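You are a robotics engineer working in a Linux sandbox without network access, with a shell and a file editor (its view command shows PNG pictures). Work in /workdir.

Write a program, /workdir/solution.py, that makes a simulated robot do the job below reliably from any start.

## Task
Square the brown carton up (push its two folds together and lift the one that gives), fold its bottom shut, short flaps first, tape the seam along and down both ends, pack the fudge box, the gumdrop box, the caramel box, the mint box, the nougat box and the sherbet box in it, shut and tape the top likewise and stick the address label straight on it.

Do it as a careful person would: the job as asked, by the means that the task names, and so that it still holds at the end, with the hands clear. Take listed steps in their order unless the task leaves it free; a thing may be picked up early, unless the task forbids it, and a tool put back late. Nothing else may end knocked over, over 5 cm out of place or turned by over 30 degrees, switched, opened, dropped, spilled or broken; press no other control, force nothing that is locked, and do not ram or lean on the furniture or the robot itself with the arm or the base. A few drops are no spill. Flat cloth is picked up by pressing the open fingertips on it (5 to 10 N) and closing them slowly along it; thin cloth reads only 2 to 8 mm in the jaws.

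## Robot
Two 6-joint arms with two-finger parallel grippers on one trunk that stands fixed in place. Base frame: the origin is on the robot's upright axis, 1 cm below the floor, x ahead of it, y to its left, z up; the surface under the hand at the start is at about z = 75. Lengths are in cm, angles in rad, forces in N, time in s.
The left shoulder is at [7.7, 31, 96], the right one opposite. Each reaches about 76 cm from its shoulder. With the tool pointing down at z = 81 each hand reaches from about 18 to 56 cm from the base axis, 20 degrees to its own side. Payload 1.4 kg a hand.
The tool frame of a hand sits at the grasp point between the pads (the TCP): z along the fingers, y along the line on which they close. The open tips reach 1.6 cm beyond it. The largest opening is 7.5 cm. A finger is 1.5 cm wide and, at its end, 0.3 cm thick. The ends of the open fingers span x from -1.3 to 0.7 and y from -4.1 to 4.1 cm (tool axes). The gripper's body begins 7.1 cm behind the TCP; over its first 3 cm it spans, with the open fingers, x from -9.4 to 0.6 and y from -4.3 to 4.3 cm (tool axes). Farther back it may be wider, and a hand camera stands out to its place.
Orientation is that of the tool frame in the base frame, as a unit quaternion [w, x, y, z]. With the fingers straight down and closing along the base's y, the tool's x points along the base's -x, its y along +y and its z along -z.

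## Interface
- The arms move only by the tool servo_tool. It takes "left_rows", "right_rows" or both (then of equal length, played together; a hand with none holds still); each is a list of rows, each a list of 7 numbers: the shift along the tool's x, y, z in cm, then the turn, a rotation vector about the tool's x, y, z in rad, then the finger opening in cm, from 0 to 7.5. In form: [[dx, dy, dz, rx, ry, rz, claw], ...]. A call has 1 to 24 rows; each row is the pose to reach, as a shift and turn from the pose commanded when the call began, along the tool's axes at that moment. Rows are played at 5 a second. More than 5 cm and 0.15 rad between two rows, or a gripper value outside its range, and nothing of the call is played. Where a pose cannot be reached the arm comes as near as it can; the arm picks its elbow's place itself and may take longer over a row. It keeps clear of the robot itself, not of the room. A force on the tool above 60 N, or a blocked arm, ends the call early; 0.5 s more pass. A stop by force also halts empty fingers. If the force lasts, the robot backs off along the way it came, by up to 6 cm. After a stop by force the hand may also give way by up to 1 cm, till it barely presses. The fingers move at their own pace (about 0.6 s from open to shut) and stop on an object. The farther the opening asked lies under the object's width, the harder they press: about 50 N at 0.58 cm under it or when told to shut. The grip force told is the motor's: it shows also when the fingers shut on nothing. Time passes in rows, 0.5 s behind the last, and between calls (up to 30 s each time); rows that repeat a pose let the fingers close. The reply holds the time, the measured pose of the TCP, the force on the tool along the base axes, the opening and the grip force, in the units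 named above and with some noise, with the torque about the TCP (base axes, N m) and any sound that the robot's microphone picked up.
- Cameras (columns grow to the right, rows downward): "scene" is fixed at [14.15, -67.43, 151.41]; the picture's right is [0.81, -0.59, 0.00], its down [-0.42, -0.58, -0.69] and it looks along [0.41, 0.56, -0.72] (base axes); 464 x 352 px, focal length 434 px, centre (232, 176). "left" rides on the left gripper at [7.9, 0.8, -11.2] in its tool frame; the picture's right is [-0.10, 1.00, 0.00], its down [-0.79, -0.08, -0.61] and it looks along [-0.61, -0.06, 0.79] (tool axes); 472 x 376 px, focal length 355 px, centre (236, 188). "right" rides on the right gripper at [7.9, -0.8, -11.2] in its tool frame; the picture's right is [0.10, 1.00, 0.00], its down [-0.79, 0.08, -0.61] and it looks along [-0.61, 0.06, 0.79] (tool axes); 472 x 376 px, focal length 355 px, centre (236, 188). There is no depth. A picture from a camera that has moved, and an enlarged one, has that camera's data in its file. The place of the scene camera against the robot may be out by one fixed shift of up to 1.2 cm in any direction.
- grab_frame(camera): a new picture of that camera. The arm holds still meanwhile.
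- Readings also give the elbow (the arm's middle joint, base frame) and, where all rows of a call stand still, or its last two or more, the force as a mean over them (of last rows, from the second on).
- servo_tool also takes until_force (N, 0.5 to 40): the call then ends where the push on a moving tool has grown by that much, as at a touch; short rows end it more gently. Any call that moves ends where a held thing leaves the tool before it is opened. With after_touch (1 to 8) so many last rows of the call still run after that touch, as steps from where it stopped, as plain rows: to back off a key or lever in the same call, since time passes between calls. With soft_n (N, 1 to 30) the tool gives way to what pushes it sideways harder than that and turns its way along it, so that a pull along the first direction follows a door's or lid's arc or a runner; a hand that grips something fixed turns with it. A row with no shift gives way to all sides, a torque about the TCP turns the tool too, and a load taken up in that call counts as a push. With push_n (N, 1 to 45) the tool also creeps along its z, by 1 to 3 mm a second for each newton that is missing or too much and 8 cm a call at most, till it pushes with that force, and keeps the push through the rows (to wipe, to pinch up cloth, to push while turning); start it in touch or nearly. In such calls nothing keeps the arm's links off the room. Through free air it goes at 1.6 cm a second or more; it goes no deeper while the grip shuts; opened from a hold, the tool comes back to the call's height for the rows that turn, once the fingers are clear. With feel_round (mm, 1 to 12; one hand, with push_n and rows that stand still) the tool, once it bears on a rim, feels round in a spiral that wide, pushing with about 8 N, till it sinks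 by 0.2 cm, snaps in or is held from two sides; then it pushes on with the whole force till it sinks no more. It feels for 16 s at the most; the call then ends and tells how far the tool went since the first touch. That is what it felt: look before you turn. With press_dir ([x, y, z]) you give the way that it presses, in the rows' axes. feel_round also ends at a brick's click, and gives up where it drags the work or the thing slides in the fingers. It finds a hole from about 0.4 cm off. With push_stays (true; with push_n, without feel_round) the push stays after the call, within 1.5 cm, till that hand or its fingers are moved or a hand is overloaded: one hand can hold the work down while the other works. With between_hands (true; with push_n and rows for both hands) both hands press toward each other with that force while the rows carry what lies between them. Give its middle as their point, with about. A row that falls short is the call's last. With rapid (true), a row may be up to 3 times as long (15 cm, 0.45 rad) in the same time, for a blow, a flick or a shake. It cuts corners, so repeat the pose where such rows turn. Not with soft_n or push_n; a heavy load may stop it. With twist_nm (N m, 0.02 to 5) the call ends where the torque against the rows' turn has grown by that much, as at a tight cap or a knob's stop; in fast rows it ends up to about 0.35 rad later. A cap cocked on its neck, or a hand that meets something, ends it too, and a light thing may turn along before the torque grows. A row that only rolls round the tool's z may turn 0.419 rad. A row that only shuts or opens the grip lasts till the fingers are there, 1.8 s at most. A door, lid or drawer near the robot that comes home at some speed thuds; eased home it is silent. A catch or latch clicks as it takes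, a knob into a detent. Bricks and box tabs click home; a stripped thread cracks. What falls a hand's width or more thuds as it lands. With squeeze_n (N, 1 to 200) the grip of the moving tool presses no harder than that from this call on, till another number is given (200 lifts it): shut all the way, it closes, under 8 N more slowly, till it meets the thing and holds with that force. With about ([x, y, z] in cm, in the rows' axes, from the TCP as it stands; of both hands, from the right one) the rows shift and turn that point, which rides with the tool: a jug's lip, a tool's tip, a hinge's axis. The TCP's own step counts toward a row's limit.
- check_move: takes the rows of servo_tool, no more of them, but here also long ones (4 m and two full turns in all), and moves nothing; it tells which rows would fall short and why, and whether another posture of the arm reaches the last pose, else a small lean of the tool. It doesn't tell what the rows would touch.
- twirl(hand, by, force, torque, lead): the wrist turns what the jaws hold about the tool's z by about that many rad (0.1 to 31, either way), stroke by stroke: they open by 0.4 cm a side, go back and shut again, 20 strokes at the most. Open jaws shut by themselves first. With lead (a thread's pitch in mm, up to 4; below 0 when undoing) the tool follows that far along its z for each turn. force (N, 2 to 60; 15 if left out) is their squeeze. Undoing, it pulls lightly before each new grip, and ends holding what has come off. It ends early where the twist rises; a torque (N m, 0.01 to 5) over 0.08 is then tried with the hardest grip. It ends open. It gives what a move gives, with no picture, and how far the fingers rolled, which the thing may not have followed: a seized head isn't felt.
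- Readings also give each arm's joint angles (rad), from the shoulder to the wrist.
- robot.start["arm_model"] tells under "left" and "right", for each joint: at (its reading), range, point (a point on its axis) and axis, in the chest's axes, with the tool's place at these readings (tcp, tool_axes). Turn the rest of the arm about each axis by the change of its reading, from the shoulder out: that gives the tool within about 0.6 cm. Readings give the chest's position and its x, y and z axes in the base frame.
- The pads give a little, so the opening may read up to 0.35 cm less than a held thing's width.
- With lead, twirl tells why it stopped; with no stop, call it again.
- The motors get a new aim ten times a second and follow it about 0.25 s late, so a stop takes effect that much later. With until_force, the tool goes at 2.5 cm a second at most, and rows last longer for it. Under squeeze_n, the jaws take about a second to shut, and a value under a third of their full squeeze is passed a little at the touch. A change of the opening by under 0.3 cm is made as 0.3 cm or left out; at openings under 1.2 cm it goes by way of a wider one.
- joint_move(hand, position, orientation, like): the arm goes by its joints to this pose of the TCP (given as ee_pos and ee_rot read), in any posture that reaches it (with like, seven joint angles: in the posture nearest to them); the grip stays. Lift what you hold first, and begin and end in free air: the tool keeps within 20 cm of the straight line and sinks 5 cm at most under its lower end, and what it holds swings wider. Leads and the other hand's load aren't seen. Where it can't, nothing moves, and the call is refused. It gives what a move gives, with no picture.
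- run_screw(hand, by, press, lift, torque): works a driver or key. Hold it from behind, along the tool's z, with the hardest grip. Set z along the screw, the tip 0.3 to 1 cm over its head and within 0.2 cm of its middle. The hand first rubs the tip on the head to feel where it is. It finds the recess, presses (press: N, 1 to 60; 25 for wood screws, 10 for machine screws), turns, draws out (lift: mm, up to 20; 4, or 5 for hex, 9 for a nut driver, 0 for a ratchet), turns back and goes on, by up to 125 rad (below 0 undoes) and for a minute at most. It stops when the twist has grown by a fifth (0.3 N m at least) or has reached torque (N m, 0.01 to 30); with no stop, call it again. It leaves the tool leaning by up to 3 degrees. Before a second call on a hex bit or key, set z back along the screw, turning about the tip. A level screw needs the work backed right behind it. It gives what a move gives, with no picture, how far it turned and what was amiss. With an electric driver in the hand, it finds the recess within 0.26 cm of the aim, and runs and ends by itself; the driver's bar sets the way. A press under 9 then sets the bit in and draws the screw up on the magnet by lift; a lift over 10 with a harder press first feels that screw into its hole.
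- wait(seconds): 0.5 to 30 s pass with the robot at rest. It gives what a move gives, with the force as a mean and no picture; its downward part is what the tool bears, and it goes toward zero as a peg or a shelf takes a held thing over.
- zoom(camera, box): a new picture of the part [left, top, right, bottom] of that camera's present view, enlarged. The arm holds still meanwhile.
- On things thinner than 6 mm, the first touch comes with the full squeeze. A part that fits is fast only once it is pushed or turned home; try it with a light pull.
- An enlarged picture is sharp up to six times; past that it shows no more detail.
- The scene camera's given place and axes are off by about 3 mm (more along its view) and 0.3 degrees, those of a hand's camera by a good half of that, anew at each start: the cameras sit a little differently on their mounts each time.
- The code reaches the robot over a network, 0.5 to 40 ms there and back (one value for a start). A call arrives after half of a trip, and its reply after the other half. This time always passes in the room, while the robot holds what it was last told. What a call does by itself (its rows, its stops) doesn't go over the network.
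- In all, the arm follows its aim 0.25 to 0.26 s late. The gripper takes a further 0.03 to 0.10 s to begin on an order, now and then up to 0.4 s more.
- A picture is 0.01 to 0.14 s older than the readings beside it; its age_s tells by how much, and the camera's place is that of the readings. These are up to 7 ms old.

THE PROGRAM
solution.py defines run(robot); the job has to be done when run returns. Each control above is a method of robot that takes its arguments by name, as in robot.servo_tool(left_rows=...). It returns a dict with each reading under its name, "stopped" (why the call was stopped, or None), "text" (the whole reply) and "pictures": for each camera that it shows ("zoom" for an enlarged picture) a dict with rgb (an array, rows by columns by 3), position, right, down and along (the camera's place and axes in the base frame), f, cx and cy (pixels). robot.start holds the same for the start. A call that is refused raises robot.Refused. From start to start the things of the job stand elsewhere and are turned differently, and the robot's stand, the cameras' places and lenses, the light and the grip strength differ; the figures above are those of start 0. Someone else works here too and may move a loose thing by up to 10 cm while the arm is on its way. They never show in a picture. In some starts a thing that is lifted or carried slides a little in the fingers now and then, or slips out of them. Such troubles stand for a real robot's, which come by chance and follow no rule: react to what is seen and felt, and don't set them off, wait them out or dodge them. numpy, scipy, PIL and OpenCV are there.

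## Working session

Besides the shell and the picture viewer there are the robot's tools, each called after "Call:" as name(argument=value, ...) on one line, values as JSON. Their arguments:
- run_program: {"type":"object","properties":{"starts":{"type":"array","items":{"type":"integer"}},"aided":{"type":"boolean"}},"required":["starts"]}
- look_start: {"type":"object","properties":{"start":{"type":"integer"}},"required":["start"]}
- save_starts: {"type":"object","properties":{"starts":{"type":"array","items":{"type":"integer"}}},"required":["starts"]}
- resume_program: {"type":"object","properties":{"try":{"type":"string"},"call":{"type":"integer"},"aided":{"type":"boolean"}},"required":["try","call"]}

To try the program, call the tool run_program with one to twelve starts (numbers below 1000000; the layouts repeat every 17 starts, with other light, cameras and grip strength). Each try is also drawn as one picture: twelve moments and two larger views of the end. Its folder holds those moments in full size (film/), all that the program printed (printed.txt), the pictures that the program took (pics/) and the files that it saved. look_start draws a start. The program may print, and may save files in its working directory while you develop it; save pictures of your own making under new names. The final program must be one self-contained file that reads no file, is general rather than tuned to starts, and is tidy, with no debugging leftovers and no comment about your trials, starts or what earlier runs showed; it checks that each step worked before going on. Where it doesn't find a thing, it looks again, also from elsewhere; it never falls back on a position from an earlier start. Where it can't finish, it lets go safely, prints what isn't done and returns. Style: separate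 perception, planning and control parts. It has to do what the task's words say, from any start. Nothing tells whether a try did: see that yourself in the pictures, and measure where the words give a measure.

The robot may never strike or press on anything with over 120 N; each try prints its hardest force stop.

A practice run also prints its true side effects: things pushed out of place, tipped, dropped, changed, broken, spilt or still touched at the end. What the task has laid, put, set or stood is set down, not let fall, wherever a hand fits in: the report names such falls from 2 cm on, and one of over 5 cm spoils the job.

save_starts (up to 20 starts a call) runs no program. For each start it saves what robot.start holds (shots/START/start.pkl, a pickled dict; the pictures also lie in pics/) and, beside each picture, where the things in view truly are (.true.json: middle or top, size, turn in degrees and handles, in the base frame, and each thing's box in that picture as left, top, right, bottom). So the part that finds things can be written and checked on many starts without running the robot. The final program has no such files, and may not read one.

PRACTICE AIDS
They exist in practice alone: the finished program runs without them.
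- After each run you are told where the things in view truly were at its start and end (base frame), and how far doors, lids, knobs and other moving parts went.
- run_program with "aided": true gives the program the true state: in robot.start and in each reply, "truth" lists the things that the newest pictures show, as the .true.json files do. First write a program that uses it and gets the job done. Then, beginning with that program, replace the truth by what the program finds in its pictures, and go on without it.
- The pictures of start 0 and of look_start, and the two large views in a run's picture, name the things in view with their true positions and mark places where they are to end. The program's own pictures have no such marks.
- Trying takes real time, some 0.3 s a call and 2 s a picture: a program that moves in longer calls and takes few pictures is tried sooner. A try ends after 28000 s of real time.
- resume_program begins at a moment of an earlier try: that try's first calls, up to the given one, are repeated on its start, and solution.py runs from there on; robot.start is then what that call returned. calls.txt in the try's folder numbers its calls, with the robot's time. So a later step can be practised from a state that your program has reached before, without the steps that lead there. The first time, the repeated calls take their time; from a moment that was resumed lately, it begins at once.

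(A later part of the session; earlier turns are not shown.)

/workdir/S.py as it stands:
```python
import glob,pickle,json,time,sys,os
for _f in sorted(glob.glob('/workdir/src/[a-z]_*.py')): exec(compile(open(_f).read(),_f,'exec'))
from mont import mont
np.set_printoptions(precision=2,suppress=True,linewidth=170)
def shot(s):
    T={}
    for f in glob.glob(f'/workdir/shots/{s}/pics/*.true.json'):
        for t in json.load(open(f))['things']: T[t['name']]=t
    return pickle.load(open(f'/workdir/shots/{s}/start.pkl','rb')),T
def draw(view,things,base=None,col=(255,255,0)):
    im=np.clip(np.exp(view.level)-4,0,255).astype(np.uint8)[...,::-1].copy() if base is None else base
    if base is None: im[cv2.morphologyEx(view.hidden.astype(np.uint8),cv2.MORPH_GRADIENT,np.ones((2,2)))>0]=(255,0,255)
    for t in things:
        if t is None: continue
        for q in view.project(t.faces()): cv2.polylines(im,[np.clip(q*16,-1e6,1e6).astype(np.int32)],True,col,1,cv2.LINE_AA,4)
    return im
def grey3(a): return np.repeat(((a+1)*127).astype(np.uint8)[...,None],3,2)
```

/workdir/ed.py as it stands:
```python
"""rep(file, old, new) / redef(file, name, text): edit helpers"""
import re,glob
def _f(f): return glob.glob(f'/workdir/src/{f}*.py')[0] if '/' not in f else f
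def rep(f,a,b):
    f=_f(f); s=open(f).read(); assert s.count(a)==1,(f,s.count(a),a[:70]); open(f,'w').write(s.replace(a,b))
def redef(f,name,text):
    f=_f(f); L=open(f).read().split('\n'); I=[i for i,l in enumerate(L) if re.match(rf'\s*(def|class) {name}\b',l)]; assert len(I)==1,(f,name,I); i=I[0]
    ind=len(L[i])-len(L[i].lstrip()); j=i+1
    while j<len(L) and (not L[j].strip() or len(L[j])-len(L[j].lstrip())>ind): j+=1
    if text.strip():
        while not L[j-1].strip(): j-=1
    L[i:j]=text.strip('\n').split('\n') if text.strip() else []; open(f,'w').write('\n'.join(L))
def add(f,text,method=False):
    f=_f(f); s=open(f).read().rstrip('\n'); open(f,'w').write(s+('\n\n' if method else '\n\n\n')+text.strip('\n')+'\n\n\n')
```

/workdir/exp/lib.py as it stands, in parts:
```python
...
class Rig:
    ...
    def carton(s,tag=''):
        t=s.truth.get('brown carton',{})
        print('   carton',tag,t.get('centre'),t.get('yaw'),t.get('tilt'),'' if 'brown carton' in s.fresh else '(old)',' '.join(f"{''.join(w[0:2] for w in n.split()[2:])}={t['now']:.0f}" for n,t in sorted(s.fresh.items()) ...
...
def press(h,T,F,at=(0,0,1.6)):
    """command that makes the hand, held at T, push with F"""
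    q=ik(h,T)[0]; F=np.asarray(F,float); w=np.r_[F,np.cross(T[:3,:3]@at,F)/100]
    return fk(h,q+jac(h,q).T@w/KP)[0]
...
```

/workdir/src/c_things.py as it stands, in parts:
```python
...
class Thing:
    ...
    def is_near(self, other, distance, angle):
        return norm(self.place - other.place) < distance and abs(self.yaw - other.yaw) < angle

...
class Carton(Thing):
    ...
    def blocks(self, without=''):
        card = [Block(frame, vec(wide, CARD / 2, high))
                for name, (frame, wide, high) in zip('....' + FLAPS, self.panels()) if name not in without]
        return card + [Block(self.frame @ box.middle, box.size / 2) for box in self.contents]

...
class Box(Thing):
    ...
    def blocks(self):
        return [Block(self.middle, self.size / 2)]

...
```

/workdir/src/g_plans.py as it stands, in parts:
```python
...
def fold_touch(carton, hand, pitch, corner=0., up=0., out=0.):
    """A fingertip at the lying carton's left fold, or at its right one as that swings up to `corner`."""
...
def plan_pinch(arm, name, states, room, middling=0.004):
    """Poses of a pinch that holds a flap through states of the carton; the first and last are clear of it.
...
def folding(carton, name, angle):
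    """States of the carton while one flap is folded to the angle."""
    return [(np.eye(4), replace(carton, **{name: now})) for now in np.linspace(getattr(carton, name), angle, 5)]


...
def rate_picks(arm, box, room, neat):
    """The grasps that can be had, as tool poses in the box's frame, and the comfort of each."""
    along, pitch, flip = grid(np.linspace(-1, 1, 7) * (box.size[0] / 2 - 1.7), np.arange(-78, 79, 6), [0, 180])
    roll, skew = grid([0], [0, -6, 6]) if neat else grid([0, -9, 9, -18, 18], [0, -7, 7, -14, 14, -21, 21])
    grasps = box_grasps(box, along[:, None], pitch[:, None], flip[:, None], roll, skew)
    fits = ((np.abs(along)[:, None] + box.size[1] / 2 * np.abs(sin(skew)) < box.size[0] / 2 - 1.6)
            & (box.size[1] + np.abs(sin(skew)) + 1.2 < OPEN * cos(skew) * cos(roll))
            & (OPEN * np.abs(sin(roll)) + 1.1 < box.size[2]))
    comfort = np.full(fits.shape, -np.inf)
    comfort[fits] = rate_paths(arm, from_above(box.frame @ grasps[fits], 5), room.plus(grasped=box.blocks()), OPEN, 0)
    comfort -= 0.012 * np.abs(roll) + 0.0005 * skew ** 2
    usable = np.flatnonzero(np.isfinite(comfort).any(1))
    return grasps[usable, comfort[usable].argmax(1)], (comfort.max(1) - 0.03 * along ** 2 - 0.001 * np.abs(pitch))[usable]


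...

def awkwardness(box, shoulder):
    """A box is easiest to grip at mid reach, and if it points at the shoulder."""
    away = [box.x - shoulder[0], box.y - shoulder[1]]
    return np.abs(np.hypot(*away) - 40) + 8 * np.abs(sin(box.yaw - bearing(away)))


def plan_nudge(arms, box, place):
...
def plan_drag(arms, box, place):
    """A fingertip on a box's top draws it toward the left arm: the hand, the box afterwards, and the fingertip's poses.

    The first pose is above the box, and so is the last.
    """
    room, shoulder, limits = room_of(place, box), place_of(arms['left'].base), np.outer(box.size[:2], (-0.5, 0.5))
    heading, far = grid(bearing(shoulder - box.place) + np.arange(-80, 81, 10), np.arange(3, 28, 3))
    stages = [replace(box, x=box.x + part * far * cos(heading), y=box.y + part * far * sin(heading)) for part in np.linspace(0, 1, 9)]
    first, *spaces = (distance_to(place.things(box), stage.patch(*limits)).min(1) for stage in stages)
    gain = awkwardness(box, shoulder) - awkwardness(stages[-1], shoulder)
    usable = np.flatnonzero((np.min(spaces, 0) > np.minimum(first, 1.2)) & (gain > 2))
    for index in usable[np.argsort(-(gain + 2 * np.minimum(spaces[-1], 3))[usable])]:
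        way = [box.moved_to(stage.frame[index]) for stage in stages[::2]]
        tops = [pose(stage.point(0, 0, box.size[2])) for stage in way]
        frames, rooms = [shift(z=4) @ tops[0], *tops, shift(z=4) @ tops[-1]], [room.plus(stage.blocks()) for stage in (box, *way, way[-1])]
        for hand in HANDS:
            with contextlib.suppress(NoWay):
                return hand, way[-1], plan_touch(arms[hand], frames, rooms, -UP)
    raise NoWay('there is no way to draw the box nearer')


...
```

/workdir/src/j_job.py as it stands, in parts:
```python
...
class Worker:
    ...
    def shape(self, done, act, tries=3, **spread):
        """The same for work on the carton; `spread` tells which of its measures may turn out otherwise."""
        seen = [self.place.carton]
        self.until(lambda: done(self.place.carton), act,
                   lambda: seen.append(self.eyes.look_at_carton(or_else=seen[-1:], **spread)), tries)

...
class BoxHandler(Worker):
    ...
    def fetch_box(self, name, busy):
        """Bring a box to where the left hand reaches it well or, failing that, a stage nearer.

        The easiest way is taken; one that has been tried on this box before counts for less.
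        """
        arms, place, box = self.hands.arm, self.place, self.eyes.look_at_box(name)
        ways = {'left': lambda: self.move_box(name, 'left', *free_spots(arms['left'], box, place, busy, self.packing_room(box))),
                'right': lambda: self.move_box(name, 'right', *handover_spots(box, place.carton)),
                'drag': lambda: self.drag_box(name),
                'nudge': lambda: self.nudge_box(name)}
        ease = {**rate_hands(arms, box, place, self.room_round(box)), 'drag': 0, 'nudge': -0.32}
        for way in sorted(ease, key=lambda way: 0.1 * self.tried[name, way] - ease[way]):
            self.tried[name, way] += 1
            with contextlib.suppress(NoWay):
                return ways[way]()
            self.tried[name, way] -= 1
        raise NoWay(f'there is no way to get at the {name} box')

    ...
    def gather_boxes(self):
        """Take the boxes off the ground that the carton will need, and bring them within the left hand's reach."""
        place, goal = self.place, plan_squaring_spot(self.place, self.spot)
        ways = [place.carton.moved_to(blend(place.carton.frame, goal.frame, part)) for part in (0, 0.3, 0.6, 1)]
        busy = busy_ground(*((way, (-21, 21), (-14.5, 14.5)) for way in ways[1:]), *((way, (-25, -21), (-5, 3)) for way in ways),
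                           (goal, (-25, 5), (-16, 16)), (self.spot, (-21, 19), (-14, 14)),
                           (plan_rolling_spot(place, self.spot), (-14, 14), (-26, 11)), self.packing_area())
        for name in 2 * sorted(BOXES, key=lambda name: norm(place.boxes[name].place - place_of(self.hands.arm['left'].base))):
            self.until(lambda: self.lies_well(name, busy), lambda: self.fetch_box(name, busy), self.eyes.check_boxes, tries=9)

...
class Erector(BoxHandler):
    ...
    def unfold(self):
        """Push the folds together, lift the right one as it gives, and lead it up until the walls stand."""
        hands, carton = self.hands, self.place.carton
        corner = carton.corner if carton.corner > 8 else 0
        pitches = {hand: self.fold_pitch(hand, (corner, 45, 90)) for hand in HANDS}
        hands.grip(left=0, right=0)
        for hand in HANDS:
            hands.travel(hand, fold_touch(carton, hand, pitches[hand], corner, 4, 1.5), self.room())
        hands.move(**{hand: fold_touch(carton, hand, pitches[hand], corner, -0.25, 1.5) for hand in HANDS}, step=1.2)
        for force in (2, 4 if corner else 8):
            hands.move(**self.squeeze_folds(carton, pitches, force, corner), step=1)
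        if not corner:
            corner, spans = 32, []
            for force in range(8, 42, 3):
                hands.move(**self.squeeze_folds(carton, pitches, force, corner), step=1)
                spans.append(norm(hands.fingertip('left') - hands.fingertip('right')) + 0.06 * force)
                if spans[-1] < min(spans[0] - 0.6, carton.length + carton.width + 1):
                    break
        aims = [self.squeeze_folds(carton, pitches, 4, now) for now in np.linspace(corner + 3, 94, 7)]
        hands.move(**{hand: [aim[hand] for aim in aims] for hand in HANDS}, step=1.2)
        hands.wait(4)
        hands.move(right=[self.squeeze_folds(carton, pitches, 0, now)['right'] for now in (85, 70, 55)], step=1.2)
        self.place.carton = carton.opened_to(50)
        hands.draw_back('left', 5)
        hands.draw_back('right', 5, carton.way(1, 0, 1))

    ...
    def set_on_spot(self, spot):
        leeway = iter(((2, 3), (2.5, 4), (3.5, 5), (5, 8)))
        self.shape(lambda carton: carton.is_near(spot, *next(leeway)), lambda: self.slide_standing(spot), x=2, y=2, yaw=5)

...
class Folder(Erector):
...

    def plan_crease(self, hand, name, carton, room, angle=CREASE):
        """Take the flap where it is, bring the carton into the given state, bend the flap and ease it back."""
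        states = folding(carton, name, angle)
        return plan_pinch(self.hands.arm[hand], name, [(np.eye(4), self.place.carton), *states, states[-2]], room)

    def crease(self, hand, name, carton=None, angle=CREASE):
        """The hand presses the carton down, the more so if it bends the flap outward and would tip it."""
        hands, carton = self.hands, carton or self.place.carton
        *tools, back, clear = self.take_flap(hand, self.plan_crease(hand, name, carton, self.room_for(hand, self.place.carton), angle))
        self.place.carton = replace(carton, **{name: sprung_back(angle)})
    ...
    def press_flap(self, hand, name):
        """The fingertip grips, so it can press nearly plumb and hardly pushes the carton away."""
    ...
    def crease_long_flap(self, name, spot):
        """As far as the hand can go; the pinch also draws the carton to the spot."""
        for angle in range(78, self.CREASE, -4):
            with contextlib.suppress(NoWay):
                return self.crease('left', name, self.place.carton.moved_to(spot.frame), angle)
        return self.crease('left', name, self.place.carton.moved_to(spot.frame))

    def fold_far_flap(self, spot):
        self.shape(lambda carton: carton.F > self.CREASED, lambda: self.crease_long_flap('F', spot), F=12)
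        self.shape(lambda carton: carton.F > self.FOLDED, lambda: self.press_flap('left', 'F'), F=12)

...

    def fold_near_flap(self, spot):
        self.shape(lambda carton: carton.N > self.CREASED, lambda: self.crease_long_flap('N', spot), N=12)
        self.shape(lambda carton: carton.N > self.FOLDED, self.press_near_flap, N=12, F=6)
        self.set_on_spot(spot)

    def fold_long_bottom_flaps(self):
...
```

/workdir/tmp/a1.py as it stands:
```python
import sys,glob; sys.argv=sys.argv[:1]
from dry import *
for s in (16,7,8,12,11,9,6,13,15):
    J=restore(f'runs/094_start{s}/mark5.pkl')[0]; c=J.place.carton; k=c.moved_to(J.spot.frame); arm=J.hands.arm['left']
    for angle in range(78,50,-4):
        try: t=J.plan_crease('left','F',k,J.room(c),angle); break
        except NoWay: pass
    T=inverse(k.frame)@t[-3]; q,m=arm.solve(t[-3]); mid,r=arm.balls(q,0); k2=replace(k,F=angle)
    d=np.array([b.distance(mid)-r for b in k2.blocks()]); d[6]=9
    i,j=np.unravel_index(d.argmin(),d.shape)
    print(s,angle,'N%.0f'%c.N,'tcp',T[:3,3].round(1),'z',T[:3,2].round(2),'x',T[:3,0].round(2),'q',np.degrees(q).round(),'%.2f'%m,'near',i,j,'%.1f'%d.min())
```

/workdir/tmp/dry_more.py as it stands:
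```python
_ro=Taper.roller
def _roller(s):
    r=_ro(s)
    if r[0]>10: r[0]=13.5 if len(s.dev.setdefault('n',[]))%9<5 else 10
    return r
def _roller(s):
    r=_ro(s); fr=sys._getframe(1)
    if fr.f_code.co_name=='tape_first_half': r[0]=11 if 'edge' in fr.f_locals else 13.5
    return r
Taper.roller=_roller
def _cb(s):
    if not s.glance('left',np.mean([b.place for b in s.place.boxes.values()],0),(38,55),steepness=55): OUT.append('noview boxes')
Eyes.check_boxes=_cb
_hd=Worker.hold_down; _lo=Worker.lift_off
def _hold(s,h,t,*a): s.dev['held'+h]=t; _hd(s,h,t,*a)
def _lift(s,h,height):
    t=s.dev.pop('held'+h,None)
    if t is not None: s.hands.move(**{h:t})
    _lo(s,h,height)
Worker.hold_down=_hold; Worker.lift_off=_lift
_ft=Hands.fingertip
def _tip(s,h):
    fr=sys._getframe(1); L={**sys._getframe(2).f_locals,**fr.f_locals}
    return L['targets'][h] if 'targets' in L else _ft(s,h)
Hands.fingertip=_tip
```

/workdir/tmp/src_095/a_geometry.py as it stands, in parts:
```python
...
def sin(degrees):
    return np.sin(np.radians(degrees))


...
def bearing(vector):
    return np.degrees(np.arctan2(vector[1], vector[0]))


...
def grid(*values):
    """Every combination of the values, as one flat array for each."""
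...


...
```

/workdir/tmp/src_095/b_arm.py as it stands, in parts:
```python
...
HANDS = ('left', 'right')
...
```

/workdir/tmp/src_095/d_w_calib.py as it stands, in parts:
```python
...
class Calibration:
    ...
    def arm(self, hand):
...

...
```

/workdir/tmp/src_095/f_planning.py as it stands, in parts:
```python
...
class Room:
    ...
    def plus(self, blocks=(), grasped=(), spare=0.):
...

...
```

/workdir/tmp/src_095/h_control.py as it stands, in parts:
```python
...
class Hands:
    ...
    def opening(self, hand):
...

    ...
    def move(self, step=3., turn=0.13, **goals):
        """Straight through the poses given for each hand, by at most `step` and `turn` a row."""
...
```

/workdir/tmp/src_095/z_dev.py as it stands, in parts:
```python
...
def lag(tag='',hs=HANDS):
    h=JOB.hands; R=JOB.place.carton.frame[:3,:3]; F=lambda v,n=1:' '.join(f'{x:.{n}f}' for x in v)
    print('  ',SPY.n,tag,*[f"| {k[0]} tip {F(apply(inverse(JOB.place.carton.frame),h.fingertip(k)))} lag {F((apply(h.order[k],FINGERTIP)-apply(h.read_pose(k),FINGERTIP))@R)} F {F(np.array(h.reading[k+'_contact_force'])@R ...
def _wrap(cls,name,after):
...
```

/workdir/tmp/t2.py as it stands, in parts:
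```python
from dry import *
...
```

```bash
cd /workdir && export PYTHONPATH=$PYTHONPATH:. OMP_NUM_THREADS=1 OPENBLAS_NUM_THREADS=1; cat > tmp/e1.py <<'EOF'
from ed import *
redef('j_', 'plan_crease', '''
    def plan_crease(self, hand, name, carton, room, angle=CREASE):
        """Take the flap where it is, bring the carton into the given state, bend the flap and ease it back.

        A hand that bends the far flap swings down close by the near one, so that gets a wide berth.
        """
        states, room = folding(carton, name, angle), room.plus(carton.blocks()[4:5] if name == 'F' else (), spare=1.3)
        return plan_pinch(self.hands.arm[hand], name, [(np.eye(4), self.place.carton), *states, states[-2]], room)
''')
rep('g_', '''    comfort -= 0.012 * np.abs(roll) + 0.0005 * skew ** 2
''', '''    comfort -= 0.022 * np.abs(roll) + 0.001 * skew ** 2
''')
redef('g_', 'awkwardness', '''
def awkwardness(box, shoulder):
    """A box is easiest to grip at mid reach, away from the robot's pedestal, and if it points at the shoulder."""
    away = [box.x - shoulder[0], box.y - shoulder[1]]
    return np.abs(np.hypot(*away) - 40) + np.maximum(0, 32 - box.x) + 8 * np.abs(sin(box.yaw - bearing(away)))
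''')
rep('g_', "grid(bearing(shoulder - box.place) + np.arange(-80, 81, 10), np.arange(3, 28, 3))", "grid(np.arange(0, 360, 10), np.arange(3, 28, 3))")
rep('g_', "draws it toward the left arm: the hand,", "draws it to a handier place: the hand,")
rep('j_', "0.1 * self.tried[name, way] - ease[way]", "0.07 * self.tried[name, way] - ease[way]")
rep('j_', "'drag': 0, 'nudge': -0.32}", "'drag': 0.03, 'nudge': -0.4}")
rep('z_', """g{h.opening(k):.1f}" for""", """g{h.opening(k):.1f}/{h.reading[k+'_finger_force']:.0f}" for""")
EOF
python tmp/e1.py; python tmp/a1.py;  N=3 python tmp/t2.py 2>&1 | sed 's/\[[^]]*\]//g' | cut -c1-260
```

```text
16 74 N-1 tcp [-9.3  2.6 20.4] z [ 0.98  0.17 -0.05] x [-0.17  0.95 -0.27] q [-57.  24. 147. -71. -30.  70.] 0.29 near 7 26 -0.2
7 74 N-2 tcp [-9.1  2.6 20.2] z [ 0.98  0.17 -0.05] x [-0.17  0.95 -0.27] q [-59.  21. 150. -77. -29.  73.] 0.20 near 7 26 -0.3
8 74 N-2 tcp [-9.1  2.6 20.4] z [ 0.98  0.17 -0.05] x [-0.17  0.95 -0.27] q [-58.  18. 151. -75. -28.  72.] 0.22 near 7 26 -0.3
12 74 N-2 tcp [-9.2  2.6 20.5] z [ 0.98  0.17 -0.05] x [-0.17  0.95 -0.27] q [-60.  20. 151. -77. -29.  69.] 0.19 near 7 26 -0.3
11 74 N-1 tcp [-9.3  2.6 20.4] z [ 0.98  0.17 -0.05] x [-0.17  0.95 -0.27] q [-62.  17. 156. -82. -29.  69.] 0.10 near 7 26 -0.2
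9 74 N-1 tcp [-9.2  2.6 20.3] z [ 0.98  0.17 -0.05] x [-0.17  0.95 -0.27] q [-56.  30. 136. -73. -19.  74.] 0.26 near 7 26 -0.3
6 74 N-1 tcp [-9.4  2.6 20.5] z [ 0.98  0.17 -0.05] x [-0.17  0.95 -0.27] q [-58.  22. 151. -77. -27.  73.] 0.20 near 7 26 -0.2
13 78 N-1 tcp [-9.5  2.5 20. ] z [ 0.98  0.17 -0.04] x [-0.17  0.96 -0.2 ] q [-60.  27. 151. -85. -30.  79.] 0.05 near 7 26 -0.7
15 78 N-1 tcp [-9.4  2.5 20. ] z [ 0.98  0.17 -0.04] x [-0.17  0.96 -0.2 ] q [-61.  17. 156. -84. -27.  76.] 0.08 near 7 26 -0.7
0 (45,-16,-48) 5s real; fl1; ml2; cl3; DRAG r (74,-2,-73)>(51,11,-73) q0.09 ; nl5
1 (45,-12,-44) 7s real; ml1; cl2; DRAG l (66,-2,-98)>(66,13,-98) q0.20 ; DRAG l (66,13,-98)>(42,17,-98) q0.35 ; nl5; DRAG l (75,10,21)>(49,19,21) q0.10 ; sl7
2 (41,-5,-40) 6s real; fl1; DRAG l (26,40,13)>(41,42,13) q0.91 ; gl3; ml4; cl5
3 (42,-6,-40) 4s real; gl1; fl2
4 (42,-6,-40) 6s real; fl1; gl2; sl3; nl4; DRAG l (63,-11,1)>(58,15,1) q0.10 ; cl6
5 (42,-6,-42) 8s real; fl1; ml2; nl3; DRAG l (65,27,80)>(47,17,80) q0.57 ; sl5
6 (42,-6,-39) 6s real; gl1; fl2; cl3; nl4; DRAG l (63,20,-86)>(43,16,-86) q0.52 ; ml6
7 (42,-6,-40) 5s real; DRAG l (23,5,-70)>(31,2,-70) q0.72 ; fl2; cl3; nl4; ml5
8 (42,-6,-40) 8s real; gl1; fl2; sl3; cl4; DRAG l (59,-0,8)>(44,18,8) q0.41 ; ml6; DRAG l (61,-10,84)>(43,11,84) q0.12 ; nl8
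9 (46,-12,-44) 8s real; gl1; fl2; cl3; nl4; DRAG l (72,12,33)>(46,21,33) q0.19 ; ml6
10 (44,-11,-45) 7s real; gl1; fl2; ml3; DRAG l (63,17,75)>(52,8,75) q0.57 ; cl5; DRAG r (71,-17,-12)>(75,3,-12) q0.03 ; DRAG l (75,3,-12)>(49,13,-12) q0.10 ; nl8
11 (41,-6,-42) 7s real; fl1; gl2; nl3; ml4; sl5; DRAG l (52,-19,-5)>(52,8,-5) q0.14 ; cl7
12 (42,-6,-41) 7s real; nl1; fl2; gl3; sl4; ml5; cl6
13 (42,-6,-40) 7s real; gl1; cl2; DRAG l (66,13,47)>(42,17,47) q0.36 ; nl4; DRAG l (59,-7,101)>(59,14,101) q0.23 ; sl6
14 (44,-11,-42) 6s real; ml1; fl2; DRAG l (69,15,-93)>(42,15,-93) q0.25 ; nl4; DRAG l (73,3,-85)>(59,26,-85) q0.08 ; sl (59,26,-85) 0.03
15 (41,-6,-42) 3s real; ml1; DRAG l (62,-7,9)>(53,19,9) q0.26 ; sl3
16 (43,-6,-38) 5s real; fl1; ml2; cl3; DRAG l (65,-6,-108)>(57,14,-108) q0.14 ; nodrag (57,14,-108); sl (57,14,-108) -0.16
```

```bash
cd /workdir && export PYTHONPATH=$PYTHONPATH:. OMP_NUM_THREADS=1 OPENBLAS_NUM_THREADS=1; cat > tmp/e1.py <<'EOF'
from ed import *
redef('j_', 'fold_far_flap', '''
    def fold_long_flap(self, name, spot, press):
        """If a press fails and shoves the carton away, it begins again with the crease."""
        def attempt():
            self.shape(lambda carton: getattr(carton, name) > self.CREASED and carton.is_near(spot, 5, 14),
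                       lambda: self.crease_long_flap(name, spot), **{name: 12})
            press()

        self.shape(lambda carton: getattr(carton, name) > self.FOLDED, attempt, **{'F': 6, name: 12})

    def fold_far_flap(self, spot):
        self.fold_long_flap('F', spot, lambda: self.press_flap('left', 'F'))
''')
redef('j_', 'fold_near_flap', '''
    def fold_near_flap(self, spot):
        self.fold_long_flap('N', spot, self.press_near_flap)
        self.set_on_spot(spot)
''')
rep('j_', "self.eyes.check_boxes, tries=9)", "self.eyes.check_boxes, tries=14)")
EOF
python tmp/e1.py; grep -n -B8 -A6 "^   \[264\]" runs/094_start8/log.txt | cut -c1-190; grep -n "^26[1-5]\b" runs/094_start8/calls.txt | cut -c1-150;  sed -n '/^#6/,/^#7/p' runs/094_start8/log.txt | grep -v "draw_back\|take_gun\|lay_gun\|hold_down\|lift_off" | cut -c1-150 | head -36
```

```text
79-  246 see(35.5,-26.4,-105) c2  | T(35.5,-26.6,-106) t90 c2 
80-   249 . slide_flat:17 | l tip -19.2 -0.4 1.4 lag -0.1 -0.1 -1.3 F -1 -1 8 g7.5 | r tip 19.1 0.0 1.1 lag -0.1 0.2 -0.4 F -1 -1 7 g7.5
81-   250 . slide_flat:17 | l tip -15.3 -0.3 1.8 lag 1.1 -0.2 -0.3 F -5 -3 3 g7.5 | r tip 18.0 0.1 1.1 lag -3.3 -0.7 0.4 F 9 1 4 g7.5
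82-   252 . slide_flat:17 | l tip -36.7 -4.6 1.9 lag 1.2 0.3 0.2 F -3 1 2 g7.5 | r tip -5.2 6.1 1.3 lag -3.4 -1.4 0.7 F 8 0 1 g7.5
83-   253 . slide_flat:19 | l tip -18.9 -0.1 5.2 lag 0.1 0.1 0.1 F -1 -0 -2 g7.5 | r tip 18.9 -0.1 5.0 lag -0.1 0.1 0.3 F -1 1 -2 g7.5
84-  258 see(41.7,-6.3,-86) c2  | T(41.7,-6.4,-86) t90 c2 
85-   262 . unfold:8 | l tip -22.2 -0.0 0.4 lag -0.1 0.0 -0.7 F -2 -2 8 g0.0 | r tip 22.5 -0.3 0.1 lag 0.1 0.3 -0.4 F -2 -4 9 g0.0
86-   263 . unfold:10 | l tip -21.9 -0.1 0.4 lag 1.6 -0.4 -0.8 F -12 -5 16 g0.0 | r tip 21.4 -0.2 0.1 lag -1.3 0.4 -0.4 F 4 -4 3 g0.0
87:   [264] stopped in row 3 (left hand): the force on the tool passed its limit at 60 N (the readings are from after the stop); the commanded pose is n
88-   264 . unfold:10 | l tip -20.1 -0.2 0.8 lag 0.0 0.0 0.0 F 1 0 -1 g0.0 | r tip 22.0 -0.4 0.3 lag 0.0 0.0 0.0 F 0 1 -1 g0.0
89-Trying again: a move was cut short (stopped in row 3 (left hand): the force on the tool passed its limit at 60 N (the readings are from after the stop); the commanded pose is now the meas
90-   265 . let_go:6 | l tip -20.1 -0.2 0.8 lag 0.0 -0.0 -0.0 F 0 -1 0 g0.0
91-   266 . draw_back:4 | l tip -22.3 -1.6 5.8 lag 0.1 0.4 0.5 F 1 0 -1 g0.0
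92-   267 . let_go:6 | r tip 21.5 -0.4 0.1 lag 0.1 -0.0 0.0 F 0 1 1 g0.0
93-   268 . draw_back:4 | r tip 20.1 -2.4 5.3 lag 0.4 0.3 0.5 F 0 1 -2 g0.0
261:261 418.2 s servo_tool
262:262 419.6 s servo_tool
263:263 420.7 s servo_tool
264:264 422.2 s servo_tool
265:265 422.9 s servo_tool
#6 fold the long  @455 6s
   471 start gun centre [ 0.3  0.2 -0.1] handle [6.3 0.3 0.4] roller [18.2  0.1 -5. ]  T(42.6,-6.1,-39) t0 c88 bb54 fb53 rb96
      476 [15.6 -5.7 98. ] [15.1 -0.1 -5.8]
      477 [14.6 -5.7 98. ] [14.3 -0.1 -5.7]
      478 [13.6 -5.7 98.  -5.5] [12.5 -0.3 -5.8]
      479 [13.6 -0.5 98.  -5.5 -1. ] [12.3  0.2  0.2]
      480 [13.6  1.2 98.  -2.5 -1. ] [10.8 -0.6  1.7]
      481 [10.6  1.2 98.  -0.7 12.5] [ 9.3 -0.8  1.1]
      482 [ 6.3  1.2 98.  -1.3 12.5] [5.9 0.2 1.1]
      483 [ 2.   1.2 98.  -1.3 12.5] [1.5 0.1 1.1]
   486 half gun centre [-0.2  0.1 -0.3] handle [5.8 0.2 0.2] roller [1.4 0.2 1.1]  T(41.7,-5.8,-38) t0 c88 bb90 fb90 lb98 rb96
      491 [-1.4  1.2 85.  -1.  12.5] [-1.8 -0.1  1. ]
      492 [-4.9  1.2 72.  -1.  11.5] [-5.1  0.   1. ]
      493 [-8.3  1.2 59.  -1.  10.5] [-7.9  0.1  0.9]
      494 [-11.7   1.2  46.   -1.    9.5] [-11.6   0.2   0.9]
      495 [-14.1   1.2  46. ] [-14.    0.4   1.1]
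      496 [-14.1  -2.1  46. ] [-14.5   0.4  -2.1]
      497 [-13.6  -2.1  46.    5.5   0.5] [-12.7  -0.6  -2.2]
      498 [-13.6  -5.1  47.    5.5   1. ] [-12.7  -0.4  -5.4]
   [499] heard: snap
      499 [-13.6  -6.1  55.    5.5   0.5] [-12.7  -0.1  -5.9]
      500 [-16.6  -6.1  55. ] [-16.7   0.6  -6.2]
      501 [-17.6   7.   70. ] [-17.6   0.5   7.1]
   504 end gun centre [-0.1 -0.1 -0.4] handle [ 6.  -0.2  0.1] roller [-17.6   0.5   7.1]  T(43.4,-6.0,-31) t0 c88 bb90 fb90 lb98 rb96
  515 see(43.4,-5.9,-31) c88 N90 R101 F87 L98 | T(43.4,-6.0,-31) t0 c88 bb90 fb90 lb98 rb96
   tape [nan nan nan 59. 54. 53. 52. 46. 41. 43. -1.  0.  0.  0.]
   538 start gun centre [0.5 0.1 0.1] handle [6.4 0.3 0.1] roller [18.4  0.3 -5.6]  T(43.4,-6.0,-31) t0 c88 bb90 fb90 rb96
      543 [15.6 -5.7 98. ] [15.4  0.1 -5.5]
      544 [14.6 -5.7 98. ] [14.6 -0.1 -6. ]
      545 [13.6 -5.7 98.  -5.5] [13.3 -0.3 -6. ]
      546 [13.6 -0.5 98.  -5.5 -1. ] [13.2 -0.  -0.5]
      547 [13.6  1.2 98.  -2.5 -1. ] [10.9 -0.3  1.7]
      548 [10.9  1.2 98.  -0.7 12.5] [ 9.7 -0.4  1.2]
      549 [ 6.4  1.2 98.  -1.3 12.5] [6.4 0.3 1.2]
      550 [ 2.   1.2 98.  -1.3 12.5] [1.8 0.4 1.2]
   553 half gun centre [-0.1  0.1  0. ] handle [5.9 0.2 0.1] roller [1.8 0.4 1.2]  T(43.5,-6.1,-31) t0 c88 bb90 fb90 lb98 rb96
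```

```bash
cd /workdir && for s in 6 7 9 11 12 13 15 16 8; do grep "unfold:8\|unfold:10" runs/094_start$s/log.txt | tail -3 | awk '{printf "%s,%s F%s,%s  r %s,%s F%s,%s | ", $7,$9,$15,$17,$22,$24,$30,$32}'; echo; done
```

```text
-22.6,0.2 F-2,7  r 22.8,-0.1 F-1,7 | -22.3,0.2 F-10,13  r 21.4,-0.1 F3,3 | -20.1,0.4 F-9,6  r 21.2,0.1 F10,1 | 
-22.4,0.4 F-1,7  r 22.6,0.1 F-0,10 | -22.0,0.3 F-9,13  r 22.3,0.1 F5,6 | -21.8,0.4 F-17,12  r 21.6,0.2 F9,5 | 
-22.2,-0.1 F-0,3  r 22.6,-0.2 F0,3 | -20.4,-0.1 F-3,5  r 21.1,-0.2 F2,1 | -20.2,-0.0 F-8,1  r 20.8,-0.2 F8,3 | 
-22.3,-0.1 F-2,4  r 22.7,0.2 F-3,7 | -22.1,-0.1 F-11,13  r 21.4,0.2 F3,3 | -20.2,0.2 F-10,5  r 21.0,0.2 F10,2 | 
-22.6,0.3 F-5,11  r 22.7,0.3 F0,8 | -22.4,0.2 F-13,18  r 21.8,0.2 F3,5 | -20.1,0.4 F-9,5  r 21.5,0.3 F10,2 | 
-22.5,-0.0 F-3,8  r 22.7,0.2 F-2,10 | -22.4,-0.0 F-12,14  r 21.3,0.2 F3,4 | -22.2,0.0 F-17,12  r 20.7,0.2 F6,6 | 
-22.4,-0.2 F-0,2  r 22.7,0.2 F-1,13 | -22.0,-0.3 F-9,11  r 22.4,0.2 F5,4 | -19.1,0.1 F-7,4  r 22.1,0.2 F13,6 | 
-22.5,0.3 F-3,6  r 22.7,0.1 F-1,7 | -21.7,0.3 F-7,9  r 21.6,0.2 F4,5 | -20.5,0.3 F-10,5  r 21.2,0.2 F11,2 | 
-22.4,0.5 F-3,9  r 22.8,0.1 F-1,7 | -22.1,0.5 F-13,16  r 21.5,0.1 F4,5 | -20.0,0.8 F-9,6  r 21.3,0.1 F9,3 | 
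```

```bash
cd /workdir && export PYTHONPATH=$PYTHONPATH:. OMP_NUM_THREADS=1 OPENBLAS_NUM_THREADS=1; cat > tmp/e1.py <<'EOF'
from ed import *
rep('j_', "hands.move(**{hand: fold_touch(carton, hand, pitches[hand], corner, -0.25, 1.5) for hand in HANDS}, step=1.2)",
 "hands.move(**{hand: fold_touch(carton, hand, pitches[hand], corner, -0.25, 0.6) for hand in HANDS}, step=1.2)")
EOF
python tmp/e1.py; sed -i 's/fold_touch(carton, hand, pitches\[hand\], corner, -0.25, 0.6)/fold_touch(carton, hand, pitches[hand], corner, -0.25, 1.5 if corner else 0.6)/' src/j_job.py; python - <<'EOF'
from ed import *
rep('j_', """        hands.move(**{hand: fold_touch(carton, hand, pitches[hand], corner, -0.25, 1.5 if corner else 0.6) for hand in HANDS}, step=1.2)
""", """        out = 1.5 if corner else 0.6
        hands.move(**{hand: fold_touch(carton, hand, pitches[hand], corner, -0.25, out) for hand in HANDS}, step=1.2)
""")
EOF
grep -n "look_at_tape\|look_at_carton" tmp/dry_more.py dry.py | head; echo '{}' > dev.json
```

```text
dry.py:16:Eyes.look_at_carton=lac
```

```bash
cd /workdir && export PYTHONPATH=$PYTHONPATH:. OMP_NUM_THREADS=1 OPENBLAS_NUM_THREADS=1; cat tmp/extras; grep -n "Eyes\." dry.py $(cat tmp/extras) | cut -c1-150; sed -i 's/^Eyes.look_at_carton=lac/Eyes.look_at_carton=lac; Eyes.look_at_rolled_carton=lambda s,c:None/' dry.py; time python dry.py 2>&1 | cut -c1-250
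```

```text
tmp/x.py
dry.py:9:Eyes.view=lambda s,cam,box=None:V(s.hands.tool(cam)@hand_camera(cam))
dry.py:10:Eyes.still_there=lambda *a:True
dry.py:16:Eyes.look_at_carton=lac
dry.py:22:Eyes.look_for=lf
dry.py:23:Eyes.close_up=lambda *a:None
0 (45,-16,-48) 22s real
1 (45,-12,-44) 24s real
2 (41,-5,-40) 23s real
3 (42,-6,-40) 21s real
4 (42,-6,-40) 25s real
5 (42,-6,-42) 27s real
6 (42,-6,-39) 25s real
7 (42,-6,-40) 23s real
8 (42,-6,-40) 27s real
9 (46,-12,-44) 25s real
10 (44,-11,-45) 24s real
11 (41,-6,-42) 25s real
12 (42,-6,-41) 26s real
13 (42,-6,-40) 24s real
14 (44,-11,-42) 21s real
15 (41,-6,-42) 22s real
16 (43,-6,-38) 22s real
real	3m33.747s
user	6m3.817s
sys	0m31.806s
```

```bash
cd /workdir && ./build && cat tmp/extras dev.json && df -h . | tail -1 && du -sh runs
```

```text
{}
/dev/vda        252G   11G   71G  14% /
9.2G	runs
```

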